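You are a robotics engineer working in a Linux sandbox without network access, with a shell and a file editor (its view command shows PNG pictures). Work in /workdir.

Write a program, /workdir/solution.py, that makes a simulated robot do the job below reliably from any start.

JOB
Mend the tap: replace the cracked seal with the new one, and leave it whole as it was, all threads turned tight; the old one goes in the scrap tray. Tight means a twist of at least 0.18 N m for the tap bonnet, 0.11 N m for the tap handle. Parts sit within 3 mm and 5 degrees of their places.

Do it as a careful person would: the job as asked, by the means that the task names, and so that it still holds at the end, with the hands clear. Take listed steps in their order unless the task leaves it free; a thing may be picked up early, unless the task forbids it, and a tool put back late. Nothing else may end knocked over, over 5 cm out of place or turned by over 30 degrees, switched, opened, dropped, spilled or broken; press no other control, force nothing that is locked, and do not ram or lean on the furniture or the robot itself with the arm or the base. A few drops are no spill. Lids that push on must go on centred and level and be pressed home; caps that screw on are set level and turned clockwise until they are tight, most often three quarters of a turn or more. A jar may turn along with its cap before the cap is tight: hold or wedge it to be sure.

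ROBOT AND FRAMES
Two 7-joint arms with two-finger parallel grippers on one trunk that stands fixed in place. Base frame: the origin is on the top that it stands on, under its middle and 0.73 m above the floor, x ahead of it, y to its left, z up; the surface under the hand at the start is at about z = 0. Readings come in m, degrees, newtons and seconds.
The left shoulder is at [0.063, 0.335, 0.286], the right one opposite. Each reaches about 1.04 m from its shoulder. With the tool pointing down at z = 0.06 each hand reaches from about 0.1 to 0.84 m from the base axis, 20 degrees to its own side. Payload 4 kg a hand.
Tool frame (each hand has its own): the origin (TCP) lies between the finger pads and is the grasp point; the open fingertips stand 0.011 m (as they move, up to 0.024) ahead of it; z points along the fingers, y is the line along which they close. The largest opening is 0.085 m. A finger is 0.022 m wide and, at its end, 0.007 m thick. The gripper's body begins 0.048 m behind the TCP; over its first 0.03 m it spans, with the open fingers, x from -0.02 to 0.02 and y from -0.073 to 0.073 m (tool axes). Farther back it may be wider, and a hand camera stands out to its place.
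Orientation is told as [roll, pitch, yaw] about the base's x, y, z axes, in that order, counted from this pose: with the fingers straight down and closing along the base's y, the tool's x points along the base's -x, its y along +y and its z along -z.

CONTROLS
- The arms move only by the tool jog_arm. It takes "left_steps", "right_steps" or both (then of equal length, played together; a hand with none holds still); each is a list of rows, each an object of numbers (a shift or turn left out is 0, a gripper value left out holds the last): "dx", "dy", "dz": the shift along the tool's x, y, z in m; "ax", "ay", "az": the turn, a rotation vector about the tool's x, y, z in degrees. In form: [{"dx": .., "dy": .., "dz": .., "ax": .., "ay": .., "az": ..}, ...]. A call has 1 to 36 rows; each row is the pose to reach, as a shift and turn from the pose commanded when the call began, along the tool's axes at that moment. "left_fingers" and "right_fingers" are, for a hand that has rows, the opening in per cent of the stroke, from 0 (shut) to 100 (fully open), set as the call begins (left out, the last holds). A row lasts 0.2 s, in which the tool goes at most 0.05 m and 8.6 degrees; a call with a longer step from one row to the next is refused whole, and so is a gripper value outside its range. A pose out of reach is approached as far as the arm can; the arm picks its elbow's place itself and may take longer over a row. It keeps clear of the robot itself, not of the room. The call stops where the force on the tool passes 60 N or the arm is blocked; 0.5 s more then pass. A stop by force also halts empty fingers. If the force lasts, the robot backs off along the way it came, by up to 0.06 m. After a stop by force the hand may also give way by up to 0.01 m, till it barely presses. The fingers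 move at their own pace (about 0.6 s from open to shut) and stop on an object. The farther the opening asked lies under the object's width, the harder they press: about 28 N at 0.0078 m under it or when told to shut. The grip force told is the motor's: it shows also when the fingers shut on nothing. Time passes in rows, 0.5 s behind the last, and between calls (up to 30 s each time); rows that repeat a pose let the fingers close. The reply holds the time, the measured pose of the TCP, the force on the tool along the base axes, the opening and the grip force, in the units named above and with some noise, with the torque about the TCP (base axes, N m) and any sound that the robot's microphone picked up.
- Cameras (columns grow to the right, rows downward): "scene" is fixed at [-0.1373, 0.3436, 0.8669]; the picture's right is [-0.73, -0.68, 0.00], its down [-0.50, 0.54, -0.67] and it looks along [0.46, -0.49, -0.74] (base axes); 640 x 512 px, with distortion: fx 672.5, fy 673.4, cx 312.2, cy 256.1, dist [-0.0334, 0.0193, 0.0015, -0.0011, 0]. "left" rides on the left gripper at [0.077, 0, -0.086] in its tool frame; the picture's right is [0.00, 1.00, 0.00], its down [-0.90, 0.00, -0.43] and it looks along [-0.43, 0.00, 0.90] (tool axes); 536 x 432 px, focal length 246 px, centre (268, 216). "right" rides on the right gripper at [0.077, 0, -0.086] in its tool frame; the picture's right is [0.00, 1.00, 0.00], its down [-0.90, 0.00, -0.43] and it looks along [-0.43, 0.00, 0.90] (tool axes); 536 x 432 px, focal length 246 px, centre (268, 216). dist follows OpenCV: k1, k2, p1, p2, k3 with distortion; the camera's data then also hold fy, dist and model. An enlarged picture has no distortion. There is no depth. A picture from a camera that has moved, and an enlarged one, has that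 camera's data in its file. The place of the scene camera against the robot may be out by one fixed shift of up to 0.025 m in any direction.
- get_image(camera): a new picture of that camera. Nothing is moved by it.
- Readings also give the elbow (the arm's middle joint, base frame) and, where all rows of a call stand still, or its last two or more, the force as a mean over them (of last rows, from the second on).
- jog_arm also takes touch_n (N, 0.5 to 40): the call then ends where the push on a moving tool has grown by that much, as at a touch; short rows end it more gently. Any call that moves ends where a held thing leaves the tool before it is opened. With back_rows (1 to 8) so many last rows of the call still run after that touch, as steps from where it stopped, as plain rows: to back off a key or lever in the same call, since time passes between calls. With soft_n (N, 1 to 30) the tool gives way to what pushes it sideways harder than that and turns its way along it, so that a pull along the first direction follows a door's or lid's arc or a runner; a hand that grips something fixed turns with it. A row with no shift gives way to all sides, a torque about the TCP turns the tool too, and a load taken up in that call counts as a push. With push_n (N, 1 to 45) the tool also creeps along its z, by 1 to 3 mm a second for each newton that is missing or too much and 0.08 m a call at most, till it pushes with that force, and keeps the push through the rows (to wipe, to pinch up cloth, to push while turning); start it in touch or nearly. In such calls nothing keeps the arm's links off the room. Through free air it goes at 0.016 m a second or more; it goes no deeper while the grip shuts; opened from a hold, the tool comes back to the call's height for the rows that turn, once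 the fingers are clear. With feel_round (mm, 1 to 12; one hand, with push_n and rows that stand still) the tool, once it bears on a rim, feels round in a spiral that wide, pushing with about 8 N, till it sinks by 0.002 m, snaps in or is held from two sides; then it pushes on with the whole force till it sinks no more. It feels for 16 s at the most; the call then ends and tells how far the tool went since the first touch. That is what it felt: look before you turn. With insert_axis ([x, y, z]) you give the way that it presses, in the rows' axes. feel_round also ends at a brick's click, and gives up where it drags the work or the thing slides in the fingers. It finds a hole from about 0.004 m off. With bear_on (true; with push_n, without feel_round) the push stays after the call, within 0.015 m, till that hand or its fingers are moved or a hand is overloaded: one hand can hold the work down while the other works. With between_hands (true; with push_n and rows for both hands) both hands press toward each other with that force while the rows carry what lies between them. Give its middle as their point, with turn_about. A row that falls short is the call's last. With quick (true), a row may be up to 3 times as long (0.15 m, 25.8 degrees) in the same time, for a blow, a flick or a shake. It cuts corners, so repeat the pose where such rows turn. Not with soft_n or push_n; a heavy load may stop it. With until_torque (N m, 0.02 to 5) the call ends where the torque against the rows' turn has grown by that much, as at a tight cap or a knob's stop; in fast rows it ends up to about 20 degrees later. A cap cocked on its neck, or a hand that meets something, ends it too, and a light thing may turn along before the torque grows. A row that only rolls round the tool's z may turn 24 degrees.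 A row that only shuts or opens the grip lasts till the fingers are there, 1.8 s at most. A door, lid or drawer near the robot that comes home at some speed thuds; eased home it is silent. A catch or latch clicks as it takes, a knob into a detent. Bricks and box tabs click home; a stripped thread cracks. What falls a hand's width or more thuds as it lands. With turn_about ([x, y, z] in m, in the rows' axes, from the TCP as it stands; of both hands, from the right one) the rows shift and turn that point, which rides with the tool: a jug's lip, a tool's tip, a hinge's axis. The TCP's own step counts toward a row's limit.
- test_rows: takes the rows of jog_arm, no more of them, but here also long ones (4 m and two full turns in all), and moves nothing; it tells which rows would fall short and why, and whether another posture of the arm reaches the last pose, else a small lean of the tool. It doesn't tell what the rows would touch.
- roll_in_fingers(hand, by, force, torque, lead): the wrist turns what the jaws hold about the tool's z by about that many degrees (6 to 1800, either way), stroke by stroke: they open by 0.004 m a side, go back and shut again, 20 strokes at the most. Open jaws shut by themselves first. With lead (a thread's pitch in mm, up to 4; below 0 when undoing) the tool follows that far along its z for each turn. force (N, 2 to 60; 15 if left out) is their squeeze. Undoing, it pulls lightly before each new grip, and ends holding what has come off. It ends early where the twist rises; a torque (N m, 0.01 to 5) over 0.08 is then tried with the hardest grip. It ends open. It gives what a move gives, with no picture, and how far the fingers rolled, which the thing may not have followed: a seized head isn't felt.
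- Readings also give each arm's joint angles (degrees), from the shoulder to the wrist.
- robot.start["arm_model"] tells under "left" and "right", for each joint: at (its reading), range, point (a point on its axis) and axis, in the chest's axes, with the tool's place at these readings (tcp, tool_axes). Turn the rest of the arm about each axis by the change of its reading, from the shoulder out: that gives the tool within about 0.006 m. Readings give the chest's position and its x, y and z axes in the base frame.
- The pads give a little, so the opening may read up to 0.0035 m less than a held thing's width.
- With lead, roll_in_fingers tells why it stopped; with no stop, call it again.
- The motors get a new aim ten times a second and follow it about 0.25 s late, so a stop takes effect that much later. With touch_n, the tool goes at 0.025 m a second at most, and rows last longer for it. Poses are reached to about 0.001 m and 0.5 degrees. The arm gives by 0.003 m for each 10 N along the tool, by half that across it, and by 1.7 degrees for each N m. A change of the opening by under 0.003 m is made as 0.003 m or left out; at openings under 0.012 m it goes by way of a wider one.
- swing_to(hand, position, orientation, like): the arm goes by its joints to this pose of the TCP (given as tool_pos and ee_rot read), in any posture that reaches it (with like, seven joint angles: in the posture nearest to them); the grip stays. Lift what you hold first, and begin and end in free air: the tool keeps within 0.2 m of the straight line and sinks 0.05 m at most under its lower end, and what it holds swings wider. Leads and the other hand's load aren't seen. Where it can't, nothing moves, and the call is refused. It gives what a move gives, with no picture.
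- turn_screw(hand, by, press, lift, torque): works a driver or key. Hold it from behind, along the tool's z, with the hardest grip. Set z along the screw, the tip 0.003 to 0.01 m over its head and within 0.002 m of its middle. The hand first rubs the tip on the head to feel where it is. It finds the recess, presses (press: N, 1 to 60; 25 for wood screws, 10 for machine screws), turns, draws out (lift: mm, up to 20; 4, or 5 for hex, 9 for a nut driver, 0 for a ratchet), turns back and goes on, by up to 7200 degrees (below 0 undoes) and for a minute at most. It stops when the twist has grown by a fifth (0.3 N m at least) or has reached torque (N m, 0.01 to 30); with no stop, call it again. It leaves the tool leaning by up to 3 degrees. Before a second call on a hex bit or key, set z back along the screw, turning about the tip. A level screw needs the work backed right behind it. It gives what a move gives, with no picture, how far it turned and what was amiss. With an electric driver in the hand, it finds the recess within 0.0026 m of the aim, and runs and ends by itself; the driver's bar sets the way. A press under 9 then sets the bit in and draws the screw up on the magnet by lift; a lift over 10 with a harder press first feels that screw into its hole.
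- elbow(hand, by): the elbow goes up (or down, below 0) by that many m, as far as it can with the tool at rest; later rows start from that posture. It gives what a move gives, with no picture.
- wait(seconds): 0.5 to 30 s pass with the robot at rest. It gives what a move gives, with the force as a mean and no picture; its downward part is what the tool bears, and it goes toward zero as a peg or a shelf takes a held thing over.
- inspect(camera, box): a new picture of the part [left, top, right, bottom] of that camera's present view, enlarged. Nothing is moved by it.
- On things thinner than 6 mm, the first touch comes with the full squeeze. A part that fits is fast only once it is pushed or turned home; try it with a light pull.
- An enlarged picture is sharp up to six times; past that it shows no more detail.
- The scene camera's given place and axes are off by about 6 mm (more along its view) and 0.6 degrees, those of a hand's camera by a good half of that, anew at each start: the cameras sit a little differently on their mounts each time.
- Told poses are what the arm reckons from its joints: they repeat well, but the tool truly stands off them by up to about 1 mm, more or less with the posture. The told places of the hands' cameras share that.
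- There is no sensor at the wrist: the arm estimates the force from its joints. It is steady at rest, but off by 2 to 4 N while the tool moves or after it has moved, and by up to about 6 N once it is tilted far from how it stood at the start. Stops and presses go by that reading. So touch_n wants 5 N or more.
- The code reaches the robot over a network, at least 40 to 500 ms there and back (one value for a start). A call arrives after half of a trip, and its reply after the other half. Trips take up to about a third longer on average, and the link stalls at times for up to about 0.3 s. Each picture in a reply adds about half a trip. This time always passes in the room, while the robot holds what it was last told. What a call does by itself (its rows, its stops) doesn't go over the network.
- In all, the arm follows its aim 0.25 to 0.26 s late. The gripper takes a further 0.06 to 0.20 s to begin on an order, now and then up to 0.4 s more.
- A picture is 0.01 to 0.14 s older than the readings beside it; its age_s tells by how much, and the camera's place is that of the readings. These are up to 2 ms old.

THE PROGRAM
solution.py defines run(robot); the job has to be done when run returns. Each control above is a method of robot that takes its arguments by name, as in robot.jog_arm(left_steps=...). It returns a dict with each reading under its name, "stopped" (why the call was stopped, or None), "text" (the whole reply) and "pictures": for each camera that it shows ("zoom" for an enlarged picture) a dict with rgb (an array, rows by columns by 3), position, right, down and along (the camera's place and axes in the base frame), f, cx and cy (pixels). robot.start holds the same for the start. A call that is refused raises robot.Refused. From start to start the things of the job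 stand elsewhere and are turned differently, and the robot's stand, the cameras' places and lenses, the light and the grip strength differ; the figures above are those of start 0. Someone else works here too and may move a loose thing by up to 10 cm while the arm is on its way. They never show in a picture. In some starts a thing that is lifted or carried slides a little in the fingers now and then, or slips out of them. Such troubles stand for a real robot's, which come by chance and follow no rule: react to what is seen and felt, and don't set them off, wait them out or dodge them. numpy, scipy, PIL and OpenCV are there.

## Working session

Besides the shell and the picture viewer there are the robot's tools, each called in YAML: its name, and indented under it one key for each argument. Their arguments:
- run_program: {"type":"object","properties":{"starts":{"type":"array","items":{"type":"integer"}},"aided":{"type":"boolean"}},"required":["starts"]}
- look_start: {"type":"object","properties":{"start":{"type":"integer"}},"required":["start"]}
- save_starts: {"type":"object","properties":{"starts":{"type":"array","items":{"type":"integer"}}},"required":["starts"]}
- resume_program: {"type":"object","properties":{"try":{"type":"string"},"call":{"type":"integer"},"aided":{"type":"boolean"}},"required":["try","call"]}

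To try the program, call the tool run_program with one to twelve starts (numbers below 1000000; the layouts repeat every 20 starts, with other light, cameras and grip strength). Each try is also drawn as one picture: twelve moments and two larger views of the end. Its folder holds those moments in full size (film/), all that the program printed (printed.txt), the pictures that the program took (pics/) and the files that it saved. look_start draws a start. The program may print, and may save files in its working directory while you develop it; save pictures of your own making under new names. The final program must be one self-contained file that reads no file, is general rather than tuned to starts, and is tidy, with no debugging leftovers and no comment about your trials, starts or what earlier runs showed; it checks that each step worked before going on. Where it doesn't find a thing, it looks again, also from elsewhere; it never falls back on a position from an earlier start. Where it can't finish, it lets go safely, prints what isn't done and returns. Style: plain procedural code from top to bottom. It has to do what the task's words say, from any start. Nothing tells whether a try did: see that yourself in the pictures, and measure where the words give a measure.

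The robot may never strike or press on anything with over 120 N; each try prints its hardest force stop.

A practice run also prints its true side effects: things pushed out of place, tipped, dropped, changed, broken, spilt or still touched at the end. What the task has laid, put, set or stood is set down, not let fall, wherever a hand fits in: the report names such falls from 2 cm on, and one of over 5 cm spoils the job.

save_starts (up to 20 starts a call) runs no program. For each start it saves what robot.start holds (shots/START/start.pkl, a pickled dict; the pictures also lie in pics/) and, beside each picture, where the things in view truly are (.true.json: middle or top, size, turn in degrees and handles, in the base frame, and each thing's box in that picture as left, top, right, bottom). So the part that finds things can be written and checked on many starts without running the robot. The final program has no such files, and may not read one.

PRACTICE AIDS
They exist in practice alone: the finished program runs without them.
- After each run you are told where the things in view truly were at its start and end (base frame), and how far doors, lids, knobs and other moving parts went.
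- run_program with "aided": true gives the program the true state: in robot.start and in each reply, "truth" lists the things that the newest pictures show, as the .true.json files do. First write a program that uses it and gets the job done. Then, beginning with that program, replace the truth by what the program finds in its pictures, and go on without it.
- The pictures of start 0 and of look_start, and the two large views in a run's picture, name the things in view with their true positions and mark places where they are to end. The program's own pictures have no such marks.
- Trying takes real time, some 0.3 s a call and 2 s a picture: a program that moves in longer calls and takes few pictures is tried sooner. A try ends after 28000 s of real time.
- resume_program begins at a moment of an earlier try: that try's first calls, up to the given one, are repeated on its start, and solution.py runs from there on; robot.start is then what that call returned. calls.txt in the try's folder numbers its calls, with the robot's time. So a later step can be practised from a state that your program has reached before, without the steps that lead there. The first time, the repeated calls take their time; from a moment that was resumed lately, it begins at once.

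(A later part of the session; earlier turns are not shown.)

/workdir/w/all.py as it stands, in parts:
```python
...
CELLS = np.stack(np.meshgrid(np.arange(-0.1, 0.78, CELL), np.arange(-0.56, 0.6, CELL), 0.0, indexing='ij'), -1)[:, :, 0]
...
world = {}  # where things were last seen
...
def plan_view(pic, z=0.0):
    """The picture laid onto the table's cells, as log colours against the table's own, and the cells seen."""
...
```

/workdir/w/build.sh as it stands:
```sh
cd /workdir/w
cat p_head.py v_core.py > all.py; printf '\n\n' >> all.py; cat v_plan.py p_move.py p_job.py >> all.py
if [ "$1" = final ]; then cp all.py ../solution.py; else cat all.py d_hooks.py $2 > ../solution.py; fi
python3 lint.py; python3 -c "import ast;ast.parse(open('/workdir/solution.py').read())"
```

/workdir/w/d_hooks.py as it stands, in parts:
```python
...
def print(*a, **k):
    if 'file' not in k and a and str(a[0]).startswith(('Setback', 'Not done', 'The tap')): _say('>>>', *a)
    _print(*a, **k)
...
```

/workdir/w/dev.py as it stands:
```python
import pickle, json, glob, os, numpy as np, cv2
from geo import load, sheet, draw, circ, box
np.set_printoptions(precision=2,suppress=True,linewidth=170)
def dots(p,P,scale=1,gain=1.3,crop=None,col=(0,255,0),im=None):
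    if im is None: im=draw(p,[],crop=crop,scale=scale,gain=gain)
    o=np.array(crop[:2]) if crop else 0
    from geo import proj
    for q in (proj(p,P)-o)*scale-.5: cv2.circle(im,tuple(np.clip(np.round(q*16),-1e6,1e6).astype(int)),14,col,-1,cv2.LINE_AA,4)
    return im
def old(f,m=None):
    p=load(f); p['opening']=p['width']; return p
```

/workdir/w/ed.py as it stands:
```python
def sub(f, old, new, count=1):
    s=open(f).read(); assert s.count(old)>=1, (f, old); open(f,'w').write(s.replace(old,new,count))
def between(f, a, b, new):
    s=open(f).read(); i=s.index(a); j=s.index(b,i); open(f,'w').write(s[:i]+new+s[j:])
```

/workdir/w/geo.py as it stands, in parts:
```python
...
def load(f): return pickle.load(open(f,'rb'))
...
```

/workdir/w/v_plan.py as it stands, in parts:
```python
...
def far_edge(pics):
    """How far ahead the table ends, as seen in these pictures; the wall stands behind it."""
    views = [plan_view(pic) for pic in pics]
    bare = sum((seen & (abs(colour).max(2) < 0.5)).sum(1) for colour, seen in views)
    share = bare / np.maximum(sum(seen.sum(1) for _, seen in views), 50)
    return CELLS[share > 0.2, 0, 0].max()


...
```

```bash
cd /workdir/w; cat p_job.py
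```

```text
# ---------------------------------------------------------------- finding things

def overlook(hand, y, lean):
    """A picture down on the table from high above; more lean looks nearer to the robot."""
    start, pose = state['aim'][hand], np.array([0.39 - 0.0016 * lean, y, 0.42 - 0.0015 * lean, 0, lean, easy_yaw(hand, (0.36, y)) / 3])
    high = raised(start, max(0, 0.36 - start[2]))
    glide(hand, straight(start, high) + straight(high, pose) + [pose], None if state['held'] else 0.06)
    return wide_view(hand)


def views():
    """Rounds of four pictures that cover the table, each round from other places."""
    for middle in (0.05, -0.04, 0.14):
        hands = sorted(SIDE, key=lambda hand: hand != state['hand'])
        yield [overlook(hand, middle + 0.2 * SIDE[hand], lean) for lean in (24, 0) for hand in hands]


def survey():
    """Map the table with both hand cameras."""
    tap = tray = seal = None
    for pics in views():
        leaflet = leaflet_cells(pics[0]) | leaflet_cells(pics[2])
        for pic in pics:
            printed = leaflet_cells(pic) | leaflet
            tap = spot_tap(pic, printed) if tap is None else tap
            tray = spot_tray(pic) if tray is None else tray
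            seal = spot_blue(pic, printed) if seal is None else seal
        if tap is not None and tray is not None and seal is not None:
            world.update({'tap': tap, 'tray': tray, 'leaflet': leaflet, 'wall': far_edge(pics), 'last seen': {},
                          'thread hand': 'right' if tap[1] > 0 else 'left'})
            world['parts'] = {part['name']: (part, on_stud(part['seat']), UP) for part in PARTS}
            world['parts']['new seal'] = (NEW_SEAL, seal, UP)
            world['first views'], world['first places'] = pics, list(world['parts'].values())
            map_clutter(pics)
            return
    raise Setback('the tap, the scrap tray or the new seal is not to be seen')


def map_clutter(pics):
    """Mark what stands on the table besides the things that are known by name; the larger, the higher."""
    cells = [clutter_cells(pic) for pic in pics]
    looks = sum(seen for _, seen in cells)
    odd = 2 * sum(grown(odd, 0.008) & seen for odd, seen in cells) > looks
    world['clutter'] = np.zeros(odd.shape)
    for blob in blobs(odd & ~grown(height_map() > 0, 0.016), 0.0006):
        area = hull(blob).sum() * CELL ** 2
        world['clutter'][hull(blob) if area < 0.015 else blob] = 0.034 if area < 0.012 else 0.06
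    world['clutter'][looks == 0] = 0.034


def study_tap(hand):
    """Take the tap's exact place, as this arm reckons it."""
    x, y, heading = world['tap']
    for yaw in (0, 60, -60):
        hover([hand], (x, y), 0.27, np.degrees(heading) + yaw, 0.05)
        pic = close_view(hand, np.array([x + 0.04 * np.cos(heading), y + 0.04 * np.sin(heading), 0]), 0.1)
        trials = [world['tap'] + [0, 0, turn] for turn in np.radians(np.arange(-6, 7, 1.5))]
        shifts = [best_shift(pic, *plate_edges(place), grid(0.001, 0.012, 0.012, 0), 2) for place in trials]
        best = int(np.argmax([score for _, score in shifts]))
        place, match = fit_plate(pic, trials[best] + shifts[best][0], (4, 2, 2))
        if match > 0.5:
            world['tap'] = place
            world['parts'].update({part['name']: (part, on_stud(part['seat']), UP) for part in PARTS[:3]})
            return
    raise Setback('there is no clear picture of the tap')


def find_tray():
    for pics in views():
        for pic in pics:
            if (tray := spot_tray(pic)) is not None:
                world['tray'] = tray
                return
    raise Setback('the scrap tray is not to be seen')


def resting_fits(pic, part, place):
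    """The best fit near a place for each way that a part can rest, and the best of them propped up on something."""
    floor = height_map()[round_cells(place, 0.01)].min()
    floor *= floor < 0.006
    fits = [find_near(pic, part, [(np.r_[place[:2], floor + resting_height(part, axis)], axis) for axis in axes], 0.03)
            for axes in resting_axes(part)]
    best = max(fits, key=lambda fit: fit[2])
    propped = find_near(pic, part, [best[:2]], 0.003, leeway=0.005)
    return [fit for fit in fits + [propped] * bool(propped[2] > best[2] + 0.1) if fit[2] > 0.45]


def identify(part, place, yaw):
    """Look closely at a place from three sides; True if they agree that the part rests there, whichever way up."""
    pics, fits = [], []
    for turn in (0, 80, -80):
        try:
            hand = hover(SIDE, place, 0.13, yaw + turn, 0.06)
        except Setback:
            return False
        pics.append(view_of(hand, part, place * [1, 1, 0] + 0.015 * UP, 0.03))
        fits += [fit for fit in resting_fits(pics[-1], part, place)
                 if all(np.linalg.norm(fit[0] - other) > 0.012 for _, other, _ in world['parts'].values())]
        if not fits:
            return False
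    matches = [np.mean([find_near(pic, part, [fit[:2]], 0.001)[2] for pic in pics]) for fit in fits]
    if max(matches) < 0.53:
        return False
    centre, axis, _ = fits[np.argmax(matches)]
    world['parts'][part['name']] = (part, centre, np.sign(axis[2]) * UP if abs(axis[2]) > 0.995 else axis)
    return True


def look_for(part):
    """Find a part that has fallen or been moved: on the stud, or wherever the table looks different."""
    last, hand = world['last seen'].get(part['name'], world['tap']), world['thread hand']
    if np.linalg.norm(last[:2] - world['tap'][:2]) < 0.05:
        hover([hand], world['tap'], max(0.17, part['seat'] + 0.09), 0, 0.05)
        if height_on_stud(hand, part, STUD_TOP + part['height'] / 2 - part['seat']) is not None:
            return
    for yaw, pics in zip((0, -90, 90), views()):
        world['tray'] = next((tray for tray in map(spot_tray, pics) if tray is not None), world['tray'])
        known = list(world['parts'].values()) + world['first places']
        places = peaks(novelty(pics, world['first views'], known) / (1 + distances(last) / 0.3), 4, 0.03) + [last]
        blue = [spot_blue(pic, world['leaflet']) for pic in pics[:2] if part is NEW_SEAL]
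        if any(identify(part, place, yaw) for place in blue + places if place is not None):
            return
    raise Setback(f"the {part['name']} is not to be found")


def free_spots(hands):
    """Bare places on the table near the tap that these hands get at with ease, the best first."""
    bare = (height_map() == 0) & WORK_AREA & (CELLS[..., 0] < world['wall'])
    room = cv2.distanceTransform(bare.astype(np.uint8), cv2.DIST_L2, 5) * CELL
    worth = 6 * np.minimum(room, 0.085) - distances(world['tap']) - 3 * np.maximum(0, 0.16 - CELLS[..., 0])
    for hand in hands:
        worth -= 5 * np.maximum(0, abs(distances(SHOULDER * [1, SIDE[hand], 1]) - 0.46) - 0.16)
    return peaks(np.where(room > 0.035, worth, -np.inf), 6, 0.05)


# ---------------------------------------------------------------- taking and setting down

def on_stud(height):
    return np.r_[world['tap'][:2], height]


def is_on_stud(part):
    centre = world['parts'][part['name']][1]
    return same_place(centre, world['tap']) and centre[2] > 0.07


def open_for(part):
    return part['width'] + 0.013


def shut_on(hand, part):
    set_fingers(hand, part['shut'])
    if reading(hand, 'finger_force') < 1.5 or abs(reading(hand, 'width') - part['width'] + 0.001) > 0.0035:
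        set_fingers(hand, open_for(part))
        world['parts'].pop(part['name'], None)
        raise Setback(f"the {part['name']} is not between the fingers")


def note_held(hand, part, centre, axis):
    pose = measured(hand)
    axes = axes_of(pose)
    state['held'] = (part, ((centre - pose[:3]) @ axes) * [1, 0, 1], in_tool(part, axis, pose))
    del world['parts'][part['name']]


def held_centre(hand):
    pose = measured(hand)
    return pose[:3] + axes_of(pose) @ state['held'][1]


def release(hand, axis=UP):
    part, centre = state['held'][0], held_centre(hand)
    state['held'], world['parts'][part['name']] = None, (part, centre, axis)
    set_fingers(hand, open_for(part))


def in_tool(part, axis, pose):
    """A part's axis in the tool's axes; of a seal's two ends, the one toward the hand counts as its top."""
    axis = axis @ axes_of(pose)
    return -axis if axis[2] > 0 and not part['turns'] else axis


def righting_lean(axis):
    """The lean that brings a held part upright, from its axis in the tool's axes."""
    return np.degrees(np.arctan2(axis[0], -axis[2]))


def over_floor(pose, floor):
    """The pose, raised where needed to keep the fingertips off the floor."""
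    lean = np.radians(pose[4])
    return raised(pose, max(0, floor + 0.024 * np.cos(lean) + 0.011 * abs(np.sin(lean)) - pose[2]))


def grasp_pose(part, centre, axis, yaw, lean=0.0):
    pose = np.r_[centre + part['grip'] * axis, 0, lean, yaw]
    pose[:3] -= part['depth'] * axes_of(pose)[:, 2]
    return over_floor(pose, max(0, centre[2] - resting_height(part, axis)) + 0.0022)


def carry_pose(centre, yaw, tipped=0.0):
    """The pose that has the held part's centre there, and its axis upright or tipped by so many degrees."""
    _, offset, axis = state['held']
    pose = np.array([0, 0, 0, 0, righting_lean(axis) + tipped, yaw])
    pose[:3] = centre - axes_of(pose) @ offset
    return pose


def yaws_for(axis):
    """The yaws that put the line of the jaws across a part's axis."""
    heading = np.degrees(np.arctan2(axis[1], axis[0]))
    return YAWS if abs(axis[2]) > 0.99 else [yaw for yaw in (heading - 180, heading, heading + 180) if abs(yaw) < 165]


def grips(part, centre, axis, hands, tops):
    """The ways to take a part, as (cost, hand, pose, the lean that would then bring it upright)."""
    poses = [grasp_pose(part, centre, axis, yaw, lean) for yaw in yaws_for(axis) for lean in LEANS]
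    return [(awkwardness(hand, pose, open_for(part), tops), hand, pose, righting_lean(in_tool(part, axis, pose)))
            for hand in hands for pose in poses]


def can_lean(lean):
    return LEANS[0] - 3 < lean < LEANS[-1] + 5


def detour(lean):
    """The cost of first setting down a part that is held so: upright if the hand can lean that far, else lying."""
    return 15 + (lean / 22) ** 2 if can_lean(lean) else 60 if can_lean(lean + 90) or can_lean(lean - 90) else np.inf


def failures(hand, pose):
    """How often a grip like this one has gone wrong."""
    return sum(hand == other and all(abs(pose - tried) < [0.015, 0.015, 0.015, 90, 15, 20]) for other, tried in state['failed'])


def least_strain(hand, place, leans):
    return min(strain(hand, np.r_[place, 0, lean, yaw]) for yaw in YAWS for lean in leans)


def clear_of_stud(part, height):
    """How far a part with its centre at this height has to rise to be well above the stud."""
    return STUD_TOP + 0.012 + part['height'] / 2 - height


def pick_up(part, onward):
    """Take a part that is not screwed on; onward(hand, lean) is the cost of going on with it so. Gives the hand."""
    _, centre, axis = world['parts'][part['name']]
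    world['last seen'][part['name']] = centre
    options = [(cost + min(onward(hand, lean), detour(lean)) + 70 * failures(hand, pose), hand, [raised(pose, 0.05), pose])
               for cost, hand, pose, lean in grips(part, centre, axis, SIDE, obstacles(centre)) if cost < np.inf]
    hand, pose = first_in_reach(options)
    state['failed'].append((hand, pose))
    travel(hand, raised(pose, 0.05), open_for(part))
    for radius in (0.012, 0.004):
        centre, axis = see_part(hand, part, centre, axis, radius)
        pose = grasp_pose(part, centre, axis, min(yaws_for(axis), key=lambda yaw: abs(yaw - pose[5])), pose[4])
        go(hand, np.r_[pose[:2], state['aim'][hand][2], pose[3:]])
        if not feel_to(hand, pose) and measured(hand)[2] > pose[2] + 0.002:
            raise Setback(f"the fingers do not get round the {part['name']}")
    lift = clear_of_stud(part, centre[2]) if is_on_stud(part) else 0.02
    shut_on(hand, part)
    note_held(hand, part, centre, axis)
    if not feel_to(hand, raised(state['aim'][hand], lift), force=12):
        release(hand, axis)
        raise Setback(f"the {part['name']} does not come away")
    state['failed'].clear()
    return hand


def fetch(part, onward):
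    """Get a part into a hand that can go on with it, by way of the table where it has to be righted or passed on."""
    for _ in range(5):
        hand = unscrew(part) if part['turns'] and is_on_stud(part) else pick_up(part, onward)
        see_held(hand)
        if onward(hand, righting_lean(state['held'][2])) < 15:
            return hand
        put_aside(hand, min(SIDE, key=lambda other: onward(other, 0)))
    raise Setback(f"there is no good hold on the {part['name']}")


def bring_over(hand, centre, lift, yaw, tipped=0.0):
    """Carry the held part to that much above a place, minding how it sits in the fingers."""
    travel(hand, raised(carry_pose(centre, yaw, tipped), lift))
    for _ in range(3):
        as_thought = see_held(hand)
        if not can_lean(righting_lean(state['held'][2]) + tipped):
            raise Setback('the part has swung too far in the fingers')
        go(hand, raised(carry_pose(centre, yaw, tipped), lift))
        if as_thought:
            break


def lower_to(hand, pose, force=6):
    """Lower the held part till it bears on something; True if that is at this pose. A seal is too soft to be felt."""
    soft = not state['held'][0]['turns']
    free = feel_to(hand, raised(pose, -0.001 if soft else -0.005), force, pace=0.003)
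    return (soft or not free) and abs(measured(hand)[2] - pose[2]) < 0.003


def set_down(hand, centre, yaw, tipped, floor):
    """Lower the held part to a floor, let go and see it rest there; gives its centre."""
    part = state['held'][0]
    pose = over_floor(carry_pose(centre, yaw, tipped), floor)
    axis = axes_of(pose) @ state['held'][2]
    if not lower_to(hand, pose):
        world['clutter'][round_cells(centre, 0.01)] = 0.01
        raise Setback(f"the {part['name']} does not get down to its place")
    release(hand, axis)
    go(hand, raised(state['aim'][hand], 0.05))
    axis = max(sum(resting_axes(part), []), key=lambda rest: rest @ axis if part['turns'] else abs(rest @ axis))
    return see_part(hand, part, np.r_[centre[:2], floor + resting_height(part, axis)], axis, 0.008)[0]


def put_aside(hand, next_hand):
    """Stand the held part on a bare place of the table, or else lay it so that the next grip can right it."""
    (part, _, held_axis), tops, options = state['held'], obstacles(), []
    lean = righting_lean(held_axis)
    tipped = 0 if can_lean(lean) else -90 * np.sign(lean)
    for rank, spot in enumerate(free_spots({hand, next_hand})):
        for yaw in YAWS:
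            axis = axes_of([0, 0, 0, 0, lean + tipped, yaw]) @ held_axis
            centre = spot + resting_height(part, axis) * UP
            pose = over_floor(carry_pose(centre, yaw, tipped), 0)
            cost = rank + awkwardness(hand, pose, open_for(part), tops)
            if tipped and cost < np.inf:
                cost += min(grip[0] + detour(grip[3]) for grip in grips(part, centre, axis, SIDE, tops))
            options.append((cost, hand, [raised(pose, 0.04), pose]))
    _, pose = first_in_reach(options)
    centre = np.r_[(pose[:3] + axes_of(pose) @ state['held'][1])[:2], resting_height(part, axes_of(pose) @ held_axis)]
    bring_over(hand, centre, 0.04, pose[5], tipped)
    set_down(hand, centre, pose[5], tipped, 0.0)


# ---------------------------------------------------------------- the stud and its threads

def stud_pose(part, height, yaw):
    return grasp_pose(part, on_stud(height), UP, yaw)


def stroke_yaws(hand, part):
    """The least and the greatest yaw of a stroke of the wrist on the tap."""
    tops, options = obstacles(world['tap']), []
    for low in range(-150, 151 - STROKE, 10):
        sweep = [stud_pose(part, part['seat'], low + turn) for turn in range(0, STROKE + 1, 30)]
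        cost = max(awkwardness(hand, pose, open_for(part), tops) for pose in sweep)
        options.append((cost, hand, [raised(sweep[0], 0.07)] + sweep))
    high = first_in_reach(options)[1][5]
    return high - STROKE, high


def centre_on_stud(hand):
    """Shut jaws centre themselves on a part on the stud, which tells the axis's place along their line."""
    pose = measured(hand)
    across = axes_of(pose)[:2, 1]
    world['tap'][:2] += 0.6 * across * ((pose[:2] - world['tap'][:2]) @ across)


def stroke(hand, start, end, pull=0.0, opening=None, rate=24, **options):
    """Turn the tool on the stud's axis from one pose to the other, and pull upward if asked; True unless stopped."""
    path = [state['aim'][hand], start] + straight(start, end, turn=rate) + [raised(end, pull)] * 2 * (pull > 0)
    return jog(hand, path, opening, bound=True, **options)


def unscrew(part):
    """Turn a part off its thread stroke by stroke, with a light pull after each, and lift it off; gives the hand."""
    hand = world['thread hand']
    low, high = stroke_yaws(hand, part)
    height, lead = world['parts'][part['name']][1][2], part['pitch'] * STROKE / 360
    travel(hand, raised(stud_pose(part, height, low), max(clear_of_stud(part, height), 0.045)), open_for(part))
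    if not feel_to(hand, stud_pose(part, height, low)):
        raise Setback(f"the fingers do not get round the {part['name']}")
    for _ in range((part['turns'] + 3) * 360 // STROKE):
        shut_on(hand, part)
        centre_on_stud(hand)
        end = stud_pose(part, height + lead, high)
        stroke(hand, stud_pose(part, height, low), end, pull=0.003)
        height = min(height + lead, part['seat'] + part['turns'] * part['pitch'] + 0.002)
        if measured(hand)[2] > end[2] + 0.0018:
            note_held(hand, part, on_stud(height + 0.0025), UP)
            if feel_to(hand, raised(state['aim'][hand], clear_of_stud(part, height + 0.003)), force=12):
                return hand
            state['held'] = None
        else:
            centre_on_stud(hand)
        world['parts'][part['name']] = (part, on_stud(height), UP)
        stroke(hand, stud_pose(part, height, high), stud_pose(part, height, low), opening=open_for(part))
    raise Setback(f"the {part['name']} does not come off its thread")


def put_on_stud(part, yaws):
    """Fetch a part and lower it over the stud, to its seat or to the start of its thread; gives the hand."""
    centre = on_stud(part['seat'] + part['turns'] * part['pitch'])
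    lift = clear_of_stud(part, centre[2])

    def onward(hand, lean):
        fit = hand == world['thread hand'] and abs(lean) < (12 if part['turns'] else 22)
        return (lean / 10) ** 2 if fit else np.inf

    hand = fetch(part, onward)
    tops, poses = obstacles(centre), [carry_pose(centre, yaw) for yaw in yaws]
    yaw = first_in_reach([(awkwardness(hand, pose, open_for(part), tops), hand, [raised(pose, lift), pose]) for pose in poses])[1][5]
    for _ in range(4):
        bring_over(hand, centre, lift, yaw)
        pose = carry_pose(centre, yaw)
        if lower_to(hand, pose):
            return hand
        if held_centre(hand)[2] - part['height'] / 2 < STUD_TOP - 0.008 and lower_to(hand, pose, 12):
            return hand
        go(hand, raised(pose, lift))
    raise Setback(f"the {part['name']} does not go onto the stud")


def twist_at_rest(hand):
    state['readings'] = state['robot'].wait(seconds=0.5)
    return reading(hand, 'ft_torque')[2]


def tighten(hand, part, height, yaw):
    """Turn on a little at a time; True if letting go then takes the twist of a tight thread off the wrist.

    The torque reading drifts while the arm moves, and slipping pads carry less between the bonnet's ribs.
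    """
    twists = []
    for turn in (30, 9, 9, 9, 9, 9, 9):
        shut_on(hand, part)
        stroke(hand, stud_pose(part, height, yaw), stud_pose(part, height, yaw - turn), rate=5)
        held, yaw = twist_at_rest(hand), yaw - turn
        set_fingers(hand, open_for(part))
        twists.append(held - twist_at_rest(hand))
        if len(twists) > 1 and max(twists) > TIGHT:
            return True
    return False


def screw_on(hand, low, high):
    """Screw the held part down from the start of its thread till it is tight."""
    part = state['held'][0]
    lead, rest = part['pitch'] * STROKE / 360, held_centre(hand)[2] - 0.0005
    jog(hand, [carry_pose(on_stud(rest - lead * k / 16), high - STROKE * k / 16) for k in range(17)], bound=True)
    release(hand)
    height, stiff = part['seat'] + part['turns'] * part['pitch'] - lead, False
    go(hand, stud_pose(part, height, low))
    for _ in range((part['turns'] + 4) * 360 // STROKE):
        stroke(hand, stud_pose(part, height, measured(hand)[5]), stud_pose(part, height, high), opening=open_for(part))
        if stiff and tighten(hand, part, height, high):
            return
        if stiff:
            stiff = False
            continue
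        shut_on(hand, part)
        centre_on_stud(hand)
        start, height = stud_pose(part, height, high), max(height - lead, part['seat'])
        stiff = not stroke(hand, start, stud_pose(part, height, low), rate=20, until_torque=0.33)
        if not stiff:
            centre_on_stud(hand)
    raise Setback(f"the {part['name']} does not get tight")


def check_seated(hand, part):
    """Lift the open hand and see that the part sits at its proper height."""
    go(hand, raised(state['aim'][hand], 0.055))
    for turn in (0, -45 * np.sign(state['aim'][hand][5] or 1)):
        go(hand, state['aim'][hand] + [0, 0, 0, 0, 0, turn])
        height = height_on_stud(hand, part, 0.008)
        if height is not None and height < 0.0025:
            return
    if height is None:
        del world['parts'][part['name']]
    raise Setback(f"the {part['name']} is not at its seat")


# ---------------------------------------------------------------- the steps of the job

def get_ready():
    """Map the table roughly, find the cameras' true places, and map it again with them."""
    state['mount'] = {hand: np.zeros(6) for hand in SIDE}
    survey()
    for hand in SIDE:
        calibrate(hand)
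    park('right')
    survey()
    study_tap(world['thread hand'])


def take_off(part):
    if is_on_stud(part):
        hand = unscrew(part)
        put_aside(hand, hand)


def in_tray(hand, place):
    """Whether the tray's red floor is seen all round this place."""
    ring = round_cells(place, 0.03) & ~round_cells(place, 0.02)
    return red_cells(wide_view(hand), TRAY_FLOOR)[ring].mean() > 0.7


def scrap_old_seal():
    part = OLD_SEAL
    centre = np.r_[world['tray'][:2], TRAY_FLOOR + part['height'] / 2]
    ease = {hand: least_strain(hand, centre + 0.021 * UP, LEANS[1:-3]) for hand in SIDE}
    hand = fetch(part, lambda hand, lean: ease[hand] + (lean / 22) ** 2 if can_lean(lean) else np.inf)
    tops, lean = obstacles(), righting_lean(state['held'][2])
    poses = [over_floor(carry_pose(centre, yaw, tipped), TRAY_FLOOR) for yaw in YAWS for tipped in (0, 10, -10, 20, -20)]
    _, pose = first_in_reach([(awkwardness(hand, pose, open_for(part), tops) + abs(pose[4] - lean) / 5, hand,
                               [raised(pose, 0.08), pose]) for pose in poses])
    bring_over(hand, centre, 0.08, pose[5], pose[4] - lean)
    if not in_tray(hand, centre) or not in_tray(hand, set_down(hand, centre, pose[5], pose[4] - lean, TRAY_FLOOR)):
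        find_tray()
        raise Setback('the scrap tray has moved')


def fit_new_seal():
    hand = put_on_stud(NEW_SEAL, YAWS)
    release(hand)
    check_seated(hand, NEW_SEAL)


def put_back(part):
    low, high = stroke_yaws(world['thread hand'], part)
    hand = put_on_stud(part, [high])
    screw_on(hand, low, high)
    check_seated(hand, part)


def free_the_hand():
    """Take the working hand up and out of things, and set down what it holds, to be looked at afresh."""
    hand = state['hand']
    if not state['held'] and reading(hand, 'finger_force') > 1.5:
        set_fingers(hand, reading(hand, 'width') + 0.013)
    feel_to(hand, raised(state['aim'][hand], np.clip(0.25 - state['aim'][hand][2], 0, 0.06)), force=15)
    if state['held']:
        part = state['held'][0]
        see_held(hand)
        put_aside(hand, hand)
        del world['parts'][part['name']]


def attempt(step, *arguments):
    """Do a step; after a setback find the parts again and start it over. True if it got done."""
    for setbacks in range(7):
        try:
            if setbacks and step is not get_ready:
                free_the_hand()
                for part in PARTS:
                    if part['name'] not in world['parts']:
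                        look_for(part)
            step(*arguments)
            return True
        except (Setback, state['robot'].Refused) as problem:
            print(f'Setback: {problem}.')
    return False


def withdraw():
    free_the_hand()
    for hand in sorted(SIDE, key=lambda hand: hand != state['hand']):
        park(hand)


def run(robot):
    world.clear()
    state.update(robot=robot, readings=robot.wait(seconds=0.5), held=None, hand='right', camera={}, failed=[])
    state['aim'] = {hand: measured(hand) for hand in SIDE}
    steps = [('find the things', get_ready), ('take off the handle', take_off, HANDLE),
             ('take off the bonnet', take_off, BONNET), ('scrap the cracked seal', scrap_old_seal),
             ('fit the new seal', fit_new_seal), ('screw on the bonnet', put_back, BONNET),
             ('screw on the handle', put_back, HANDLE)]
    while steps and attempt(*steps[0][1:]):
        steps.pop(0)
    print('Not done: ' + ', '.join(step[0] for step in steps) + '.' if steps else 'The tap is mended.')
    for _ in range(3 * bool(world)):
        try:
            withdraw()
            break
        except (Setback, robot.Refused) as problem:
            print(f'Setback while withdrawing: {problem}.')
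```

```bash
cd /workdir/w; cat t18.py; cat d_hooks.py; cat e_lib.py; cat e22.py; ls /workdir; ls /workdir/runs 2>/dev/null | tail -20
```

```text
import sys; exec(open('/workdir/w/all.py').read())
from dev import *
print(os.listdir('../data/s0'))
for d in sorted(glob.glob('../runs/02[12]*')):
    W=load(d+'/world.pkl'); print(d, W['tap'][0], far_edge(W['first views'])-W['tap'][0])
for d in sorted(glob.glob('../runs/019*')):
    pics=[load(f) for f in sorted(glob.glob(d+'/00[1-4]*wide*'))]; W=load(d+'/world.pkl'); print(d, W['tap'][0], far_edge(pics)-W['tap'][0])


# ---------------------------------------------------------------- DEV HOOKS
import pickle as _pk, time as _tm, traceback as _tb, sys as _sys
_log = open('log.txt', 'w'); _D = dict(n=0, truth=None, calls=0, pic=None, fit=None)
def _f(v, k=1, d=1): return np.round(np.asarray(v, float) * k, d).tolist()
def _say(*a):
    print('%6.1f #%d' % (state['readings'].get('t', 0) if 'readings' in state else 0, _D['calls']), *a, file=_log); _log.flush()
_NAMES = {'handle': 'tap handle', 'bonnet': 'tap bonnet'}
def _true(name):
    for t in _D['truth'] or []:
        if t['name'] == _NAMES.get(name, name): return t
class _Robot:
    def __init__(s, r): s.r = r; s.Refused = r.Refused; s.start = r.start
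    def __getattr__(s, k):
        def call(**kw):
            try: r = getattr(s.r, k)(**kw)
            except Exception as e: _say('REFUSED', k, e); raise
            finally: _D['calls'] += 1
            if k in ('inspect', 'get_image'): _D['truth'] = r.get('truth')
            if k == 'test_rows' and 'fall short' in r['text']: _say('  test', r['text'][:130])
            if k in ('elbow', 'swing_to'): _say('  ', k, kw['hand'], _f(r[kw['hand'] + '_elbow'], 1, 2), _f(r[kw['hand'] + '_tool_pos'], 1000), r[kw['hand'] + '_joint angles'], r['stopped'] or '')
            if k == 'jog_arm':
                h = 'left' if 'left_steps' in kw else 'right'
                extra = [l for l in r['text'].split('\n') if not l.startswith(('left', 'right', 'chest', 't:', 'stopped', 'hardest', 'stops so'))]
                _say('  jog', h[0], next(f.name[:9] for f in _tb.extract_stack()[::-1] if f.name not in ('call','jog','glide','<genexpr>','go','g')), len(kw[h + '_steps']), _f(r[h + '_tool_pos'], 1000), r[h + '_ee_rot'], 'F', r[h + '_ft_force'], 'Tz', r[h + '_ft_torque'][2], 'w', _f(r[h + '_width'], 1000), r[h + '_finger_force'], 'el', _f(r[h + '_elbow'][2], 1, 2), (r['stopped'] or '')[:400], extra or '')
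                if extra or (r['stopped'] and 'changed by as much' not in r['stopped']): print('%.0f' % r['t'], (r['stopped'] or '')[:100], str(extra)[:100])
            return r
        return call
def _plain(pic): return {k: (_plain(v) if k == 'as told' else v) for k, v in pic.items() if isinstance(k, str)}
def _keep(tag, pic, **more):
    _D['n'] += 1; name = '%03d_%s' % (_D['n'], tag.replace(' ', '_'))
    d = _plain(pic); d.update(truth=_D['truth'], **more)
    _pk.dump(d, open(name + '.pkl', 'wb')); return name
def _wrap(name, after=None):
    f = globals()[name]
    def g(*a, **k):
        if not after: _say(name, [x['name'] if isinstance(x, dict) else x for x in a if isinstance(x, str) or isinstance(x, dict) and 'name' in x])
        before = state.get('held'); r = f(*a, **k)
        if after: after(r, before, *a, **k)
        return r
    globals()[name] = g
def _err(name, c):
    t = _true(name); return (_f(c - t['centre'], 1000), 'tilt', t.get('tilt')) if t else None
def _a_close(r, b, hand, *a): _D['pic'] = r
def _a_wide(r, b, hand): _say('wide', _keep('wide_' + hand, r))
def _a_mount(r, b, pic): _say('cal', 'match %.2f' % r[1], _f(r[0], 1000), _keep('cal', pic))
def _a_near(r, b, pic, part, guesses, radius, leeway=0):
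    _say('see', part['name'], 'match %.2f' % r[2], _f(r[0], 1000), _f(r[1], 1, 2), 'moved', _f(r[0] - guesses[0][0], 1000), 'err', _err(part['name'], r[0]), _keep('see_' + part['name'], pic, part=part['name'], guess=(guesses, radius, leeway), fit=r))
def _a_stud(r, b, pic, part, centre, rise):
    _say('stud', part['name'], 'match %.2f' % r[2], 'over seat', _f(r[0] - centre, 1000), 'err', _err(part['name'], r[0]), _keep('stud_' + part['name'], pic, part=part['name'], guess=(centre, rise), fit=r))
def _a_held(r, b, pic, part, centre, axis):
    _say('held', part['name'], 'match %.2f' % r[2], _f(r[0], 1000), _f(np.degrees(r[1][:2])), 'was', _f(centre, 1000), _f(np.degrees(axis[:2])), 'err', _err(part['name'], pic['tool'][0] + pic['tool'][1] @ r[0]), _keep('held_' + part['name'], pic, part=part['name'], guess=(centre, axis), fit=r))
def _a_study(r, b, hand): _say('tap', hand, _f(world['tap'][:2], 1000), _f(np.degrees(world['tap'][2])), _keep('tap_' + hand, _D['pic']))
def _a_first(r, b, options): _say('plan', r[0], _f(r[1][:3], 1000, 0), _f(r[1][3:]), 'cost %.1f' % min(o[0] for o in options if o[2][-1] is r[1]))
def _dump(name): _pk.dump(dict(world, **{'first views': [_plain(p) for p in world['first views']]}), open(name, 'wb'))
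def _a_survey(r, b): _say('survey', _f(world['tap'], 1, 3), _f(world['tray'], 1, 3), _f(world['parts']['new seal'][1], 1, 3), 'wall', world['wall']); _dump('world.pkl')
def _a_twist(r, b, hand): _say('twist', r)
def _a_tray(r, b, hand, place): _say('in_tray', r, _f(place, 1000))
def _a_peaks(r, b, worth, count, apart): _say('peaks', [(_f(p[:2], 1000, 0), round(float(worth[distances(p) < 0.001].max()), 2)) for p in r])
for _n, _a in (('close_view', _a_close), ('wide_view', _a_wide), ('fit_mount', _a_mount), ('find_near', _a_near), ('find_on_stud', _a_stud), ('find_in_fingers', _a_held), ('study_tap', _a_study), ('first_in_reach', _a_first), ('survey', _a_survey), ('in_tray', _a_tray), ('twist_at_rest', _a_twist), ('peaks', _a_peaks)): _wrap(_n, _a)
for _n in ('unscrew', 'put_aside', 'pick_up', 'put_on_stud', 'screw_on', 'scrap_old_seal', 'fit_new_seal', 'look_for', 'identify', 'check_seated', 'free_the_hand', 'find_tray'): _wrap(_n)
_print = print
def print(*a, **k):
    if 'file' not in k and a and str(a[0]).startswith(('Setback', 'Not done', 'The tap')): _say('>>>', *a)
    _print(*a, **k)
_attempt = attempt
def attempt(step, *a):
    if 'first views' in world:
        _pk.dump((dict(world, **{'first views': [_plain(p) for p in world['first views']]}), {k: ({h: _plain(c) for h, c in v.items()} if k == 'camera' else v) for k, v in state.items() if k != 'robot'}), open('ck_%d.pkl' % _D['calls'], 'wb'))
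    _say('STEP', [x['name'] for x in a])
    return _attempt(step, *a)
def _restore(robot, path):
    w, s = _pk.load(open(path, 'rb')); named = {p['name']: p for p in PARTS}
    world.update(w); state.update(s, robot=_Robot(robot)); _D['calls'] = int(path.split('ck_')[1][:-4])
    if 'wall' not in w:
        pics, parts = w['first views'], w['parts']; world['leaflet'] = leaflet_cells(pics[0]) | leaflet_cells(pics[2]); world['wall'] = far_edge(pics)
        world['parts'] = {p[0]['name']: p for p in w['first places']}; map_clutter(pics); state['failed'] = []
    world['first places'] = [(named[p['name']], c, a) for p, c, a in w['first places']]
    world['parts'] = {n: (named[n], c, a) for n, (_, c, a) in w['parts'].items()}
def _rest(k):
    steps = [(take_off, HANDLE), (take_off, BONNET), (scrap_old_seal,), (fit_new_seal,), (put_back, BONNET), (put_back, HANDLE)][k:]
    while steps and attempt(*steps[0]): steps.pop(0)
    print('The tap: steps left', len(steps)); withdraw()
_run = run
def run(robot):
    try: _run(_Robot(robot))
    except Exception: _say(_tb.format_exc()); print(_tb.format_exc()[-700:])
    _say('tap', _f(world.get('tap', [0]), 1000))
    _log.close()

def _resume(robot, path):
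    _restore(robot, path); state['readings'] = state['robot'].wait(seconds=0.5); state['aim'] = {k: measured(k) for k in SIDE}
def _turn_over(part, spot=None):
    """Take the part at lean l0 and set it down gently at lean l1."""
    _, c, a = world['parts'][part['name']]; tops = obstacles(c); opts = []
    for hand, (l0, l1) in [(h, l) for h in SIDE for l in ((55, -35), (-35, 55))]:
        for yaw in yaws_for(a):
            pose = grasp_pose(part, c, a, yaw, l0)
            new = axes_of([0,0,0,0,l1,yaw]) @ (a @ axes_of(pose))
            if abs(a[2]) < .5 and part['turns'] and new[2] > 0: continue
            opts.append((awkwardness(hand, pose, open_for(part), tops), hand, [raised(pose, .05), pose]))
    hand, pose = first_in_reach(opts); l1 = 20 - pose[4]
    travel(hand, raised(pose, .05), open_for(part)); feel_to(hand, pose); lift = clear_of_stud(part, c[2]) if is_on_stud(part) else .02
    shut_on(hand, part); note_held(hand, part, c, a); feel_to(hand, raised(state['aim'][hand], lift), 12); see_held(hand)
    tipped = l1 - righting_lean(state['held'][2]); opts = []; tops = obstacles()
    for rank, s in enumerate([spot] if spot is not None else free_spots(SIDE)):
        for yaw in YAWS:
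            ax = axes_of([0,0,0,0,l1,yaw]) @ state['held'][2]; cc = s + resting_height(part, ax) * UP
            p = over_floor(carry_pose(cc, yaw, tipped), 0); opts.append((rank + awkwardness(hand, p, open_for(part), tops), hand, [raised(p, .04), p]))
    _, p = first_in_reach(opts); ax = axes_of(p) @ state['held'][2]
    cc = np.r_[(p[:3] + axes_of(p) @ state['held'][1])[:2], resting_height(part, ax)]
    travel(hand, raised(p, .04)); lower_to(hand, p); release(hand, ax); go(hand, raised(state['aim'][hand], .05))
    ax = max(sum(resting_axes(part), []), key=lambda r: r @ ax); world['parts'][part['name']] = (part, cc, ax)
    return cc, ax
def _pictures(part, tag):
    _, c, a = world['parts'][part['name']]
    for z, yaw in ((.13, 0), (.13, -70), (.13, -140), (.08, 0), (.08, -90)):
        hand = hover(SIDE, c, z, yaw, .06); pic = view_of(hand, part, c, .03 if z > .1 else .012)
        _say(_keep(tag, pic, part=part['name'], fit=(c, a), guess=(c, a)))

def _resume(robot, path):
    _restore(robot, path); state['readings'] = state['robot'].wait(seconds=0.5); state['aim'] = {k: measured(k) for k in SIDE}
def _turn_over(part, spot=None):
    """Take the part at lean l0 and set it down gently at lean l1."""
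    _, c, a = world['parts'][part['name']]; tops = obstacles(c); opts = []
    for hand, (l0, l1) in [(h, l) for h in SIDE for l in ((55, -35), (-35, 55))]:
        for yaw in yaws_for(a):
            pose = grasp_pose(part, c, a, yaw, l0)
            new = axes_of([0,0,0,0,l1,yaw]) @ (a @ axes_of(pose))
            if abs(a[2]) < .5 and part['turns'] and new[2] > 0: continue
            opts.append((awkwardness(hand, pose, open_for(part), tops), hand, [raised(pose, .05), pose]))
    hand, pose = first_in_reach(opts); l1 = 20 - pose[4]
    travel(hand, raised(pose, .05), open_for(part)); feel_to(hand, pose); lift = clear_of_stud(part, c[2]) if is_on_stud(part) else .02
    shut_on(hand, part); note_held(hand, part, c, a); feel_to(hand, raised(state['aim'][hand], lift), 12); see_held(hand)
    tipped = l1 - righting_lean(state['held'][2]); opts = []; tops = obstacles()
    for rank, s in enumerate([spot] if spot is not None else free_spots(SIDE)):
        for yaw in YAWS:
            ax = axes_of([0,0,0,0,l1,yaw]) @ state['held'][2]; cc = s + resting_height(part, ax) * UP
            p = over_floor(carry_pose(cc, yaw, tipped), 0); opts.append((rank + awkwardness(hand, p, open_for(part), tops), hand, [raised(p, .04), p]))
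    _, p = first_in_reach(opts); ax = axes_of(p) @ state['held'][2]
    cc = np.r_[(p[:3] + axes_of(p) @ state['held'][1])[:2], resting_height(part, ax)]
    travel(hand, raised(p, .04)); lower_to(hand, p); release(hand, ax); go(hand, raised(state['aim'][hand], .05))
    ax = max(sum(resting_axes(part), []), key=lambda r: r @ ax); world['parts'][part['name']] = (part, cc, ax)
    return cc, ax
def _pictures(part, tag):
    _, c, a = world['parts'][part['name']]
    for z, yaw in ((.13, 0), (.13, -70), (.13, -140), (.08, 0), (.08, -90)):
        hand = hover(SIDE, c, z, yaw, .06); pic = view_of(hand, part, c, .03 if z > .1 else .012)
        _say(_keep(tag, pic, part=part['name'], fit=(c, a), guess=(c, a)))
def run(robot):
    _resume(robot, '/workdir/runs/022_start12/ck_145.pkl'); state['hand'] = 'left'
    try: _rest(2)
    except Exception: print(_tb.format_exc()[-600:])
    _log.close()
data
pics
runs
shots
solution.py
start0
w
020_start22
020_start29
020_start30
020_start31
020_start32
020_start34
020_start36
020_start37
021_start14
021_start28
021_start8
021_start9
022_start12
022_start14
022_start16
022_start17
023_start12
024_start12
025_start12
026_start12
```

```bash
cd /workdir/w; cat > t19.py <<'E'
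import sys; exec(open('/workdir/w/all.py').read())
from dev import *
import matplotlib
E
cat > t19.py <<'E'
import sys; exec(open('/workdir/w/all.py').read())
from dev import *
def prof(pics):
    views = [plan_view(pic) for pic in pics]
    bare = sum((seen & (abs(colour).max(2) < 0.5)).sum(1) for colour, seen in views)
    n=sum(seen.sum(1) for _, seen in views)
    return bare / np.maximum(n, 50), n
sets=[]
for d in sorted(glob.glob('../runs/02[12]*')):
    W=load(d+'/world.pkl'); sets.append((d,W['tap'][0],W['first views']))
for d in sorted(glob.glob('../runs/0[12][09]*')):
    try: pics=[load(f) for f in sorted(glob.glob(d+'/00[1-4]*wide*'))]; W=load(d+'/world.pkl')
    except Exception: continue
    if len(pics)==4: sets.append((d,W['tap'][0],pics))
for d,x,pics in sets:
    s,n=prof(pics); xs=CELLS[:,0,0]
    print(d[-12:], '%.3f'%x, ' '.join('%.2f'%s[np.argmin(abs(xs-x-k))] for k in np.arange(0.3,0.62,0.02)))
E
python3 t19.py
```

```text
/021_start14 0.170 0.58 0.55 0.63 0.64 0.65 0.63 0.62 0.56 0.02 0.03 0.03 0.02 0.05 0.18 0.22 0.01
/021_start28 0.174 0.66 0.64 0.67 0.72 0.71 0.70 0.73 0.74 0.01 0.07 0.12 0.09 0.06 0.00 0.00 0.00
s/021_start8 0.169 0.60 0.59 0.66 0.72 0.69 0.67 0.70 0.71 0.02 0.07 0.14 0.14 0.08 0.00 0.00 0.00
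s/021_start9 0.169 0.58 0.55 0.58 0.62 0.59 0.67 0.69 0.70 0.00 0.00 0.00 0.00 0.00 0.00 0.00 0.00
/022_start12 0.168 0.56 0.59 0.64 0.67 0.65 0.58 0.59 0.59 0.01 0.05 0.08 0.06 0.11 0.00 0.00 0.00
/022_start14 0.171 0.56 0.53 0.66 0.66 0.66 0.65 0.63 0.62 0.02 0.04 0.04 0.04 0.07 0.20 0.21 0.05
/022_start16 0.170 0.53 0.53 0.49 0.53 0.54 0.46 0.52 0.57 0.17 0.06 0.01 0.00 0.00 0.00 0.00 0.00
/022_start17 0.221 0.47 0.48 0.49 0.47 0.45 0.44 0.43 0.39 0.04 0.15 0.10 0.07 0.04 0.01 0.01 0.01
/019_start21 0.274 0.62 0.64 0.64 0.64 0.54 0.46 0.48 0.49 0.01 0.00 0.02 0.05 0.05 0.05 0.05 0.05
/019_start22 0.115 0.65 0.64 0.57 0.64 0.68 0.78 0.78 0.79 0.00 0.00 0.00 0.00 0.00 0.00 0.00 0.00
/019_start23 0.318 0.67 0.64 0.47 0.43 0.51 0.57 0.53 0.56 0.03 0.03 0.03 0.03 0.03 0.03 0.03 0.03
/019_start24 0.268 0.62 0.64 0.66 0.65 0.64 0.51 0.50 0.57 0.08 0.03 0.09 0.09 0.09 0.09 0.09 0.09
/019_start25 0.277 0.68 0.73 0.77 0.75 0.65 0.63 0.57 0.61 0.05 0.03 0.05 0.07 0.07 0.07 0.07 0.07
/019_start26 0.323 0.61 0.53 0.39 0.46 0.53 0.62 0.68 0.61 0.03 0.03 0.03 0.03 0.03 0.03 0.03 0.03
/019_start27 0.221 0.63 0.61 0.65 0.65 0.64 0.63 0.66 0.49 0.05 0.02 0.05 0.12 0.13 0.12 0.12 0.12
/019_start28 0.174 0.65 0.64 0.67 0.72 0.71 0.70 0.73 0.74 0.02 0.07 0.11 0.10 0.06 0.00 0.00 0.00
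```

```bash
cd /workdir/w; python3 - <<'E'
from ed import *
sub('v_plan.py',"""    return CELLS[share > 0.2, 0, 0].max()
""","""    return CELLS[(share < 0.25) & (CELLS[:, 0, 0] > 0.5), 0, 0].min(initial=CELLS[-1, 0, 0])
""")
E
sh build.sh x e22.py; python3 t18.py
```

```text
undefined set() unused {None} long [822, 1217] lines 1392
['reach.txt', 'film', 'calls.txt', 'fingers_left.pkl', 'survey_right.pkl', 'solution.py', 'tap.png', 'things.json', 'survey_right.png', 'fingers_right.png', 'tap.pkl', 'survey_left.png', 'tapz.pkl', 'survey_left.pkl', 'tapz.png', 'printed.txt', 'fingers_right.pkl', 'pics', 'fingers_left.png', 'film.png']
../runs/021_start14 0.17036889241489836 0.4476311075851023
../runs/021_start28 0.17434929290873868 0.447650707091262
../runs/021_start8 0.16941397280050494 0.4525860271994957
../runs/021_start9 0.1688526635014266 0.4551473364985741
../runs/022_start12 0.16843486304031016 0.45156513695969047
../runs/022_start14 0.17087439362004428 0.44912560637995635
../runs/022_start16 0.1699159803285148 0.45008401967148587
../runs/022_start17 0.22074198324002675 0.45125801675997396
../runs/019_start21 0.2744037977739232 0.44359620222607754
../runs/019_start22 0.11526041234261089 0.45673958765738976
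../runs/019_start23 0.3181282292829919 0.4538717707170089
../runs/019_start24 0.2684109962217528 0.45358900377824796
../runs/019_start25 0.27654730814083417 0.4494526918591666
../runs/019_start26 0.32343028551722774 0.44656971448277305
../runs/019_start27 0.22062262427738713 0.4473773757226136
../runs/019_start28 0.17447924710340967 0.447520752896591
```

resume_program:
  try: "025_start12"
  call: 205
  aided: true

```text
start 12: the program ran to its end; ended at 1463 s after 681 calls; force stops 0; side effects: none; picture: runs/027_start12/film.png
truly, at the start (base frame, m): new seal middle [0.102, 0.173, 0.006], turned 116.0 degrees; tap bonnet middle [0.17, 0.13, 0.089], turned -90.0 degrees; tap handle middle [0.17, 0.13, 0.154], turned -90.0 degrees; drip scrap top [0.216, -0.16, 0.004], turned -123.0 degrees; leaflet middle [0.455, -0.241, 0.133], turned -82.0 degrees
truly, at the end (base frame, m): new seal middle [0.17, 0.13, 0.092], turned 162.0 degrees; tap bonnet middle [0.36, 0.074, 0.017], turned -60.0 degrees; tap handle middle [0.355, 0.192, 0.04], turned -110.0 degrees; cracked seal middle [0.217, -0.161, 0.01], turned -105.0 degrees; drip scrap top [0.216, -0.16, 0.004], turned -123.0 degrees; tap spares carton middle [0.46, 0.55, 0.028], turned -98.0 degrees
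Setback: the bonnet is not where it should be.
Setback: the bonnet does not get down to its place.
Setback: there is no good hold on the bonnet.
Setback: there is no good hold on the bonnet.
Setback: there is no good hold on the bonnet.
Setback: there is no good hold on the bonnet.
Setback: there is no good hold on the bonnet.
The tap: steps left 2
```

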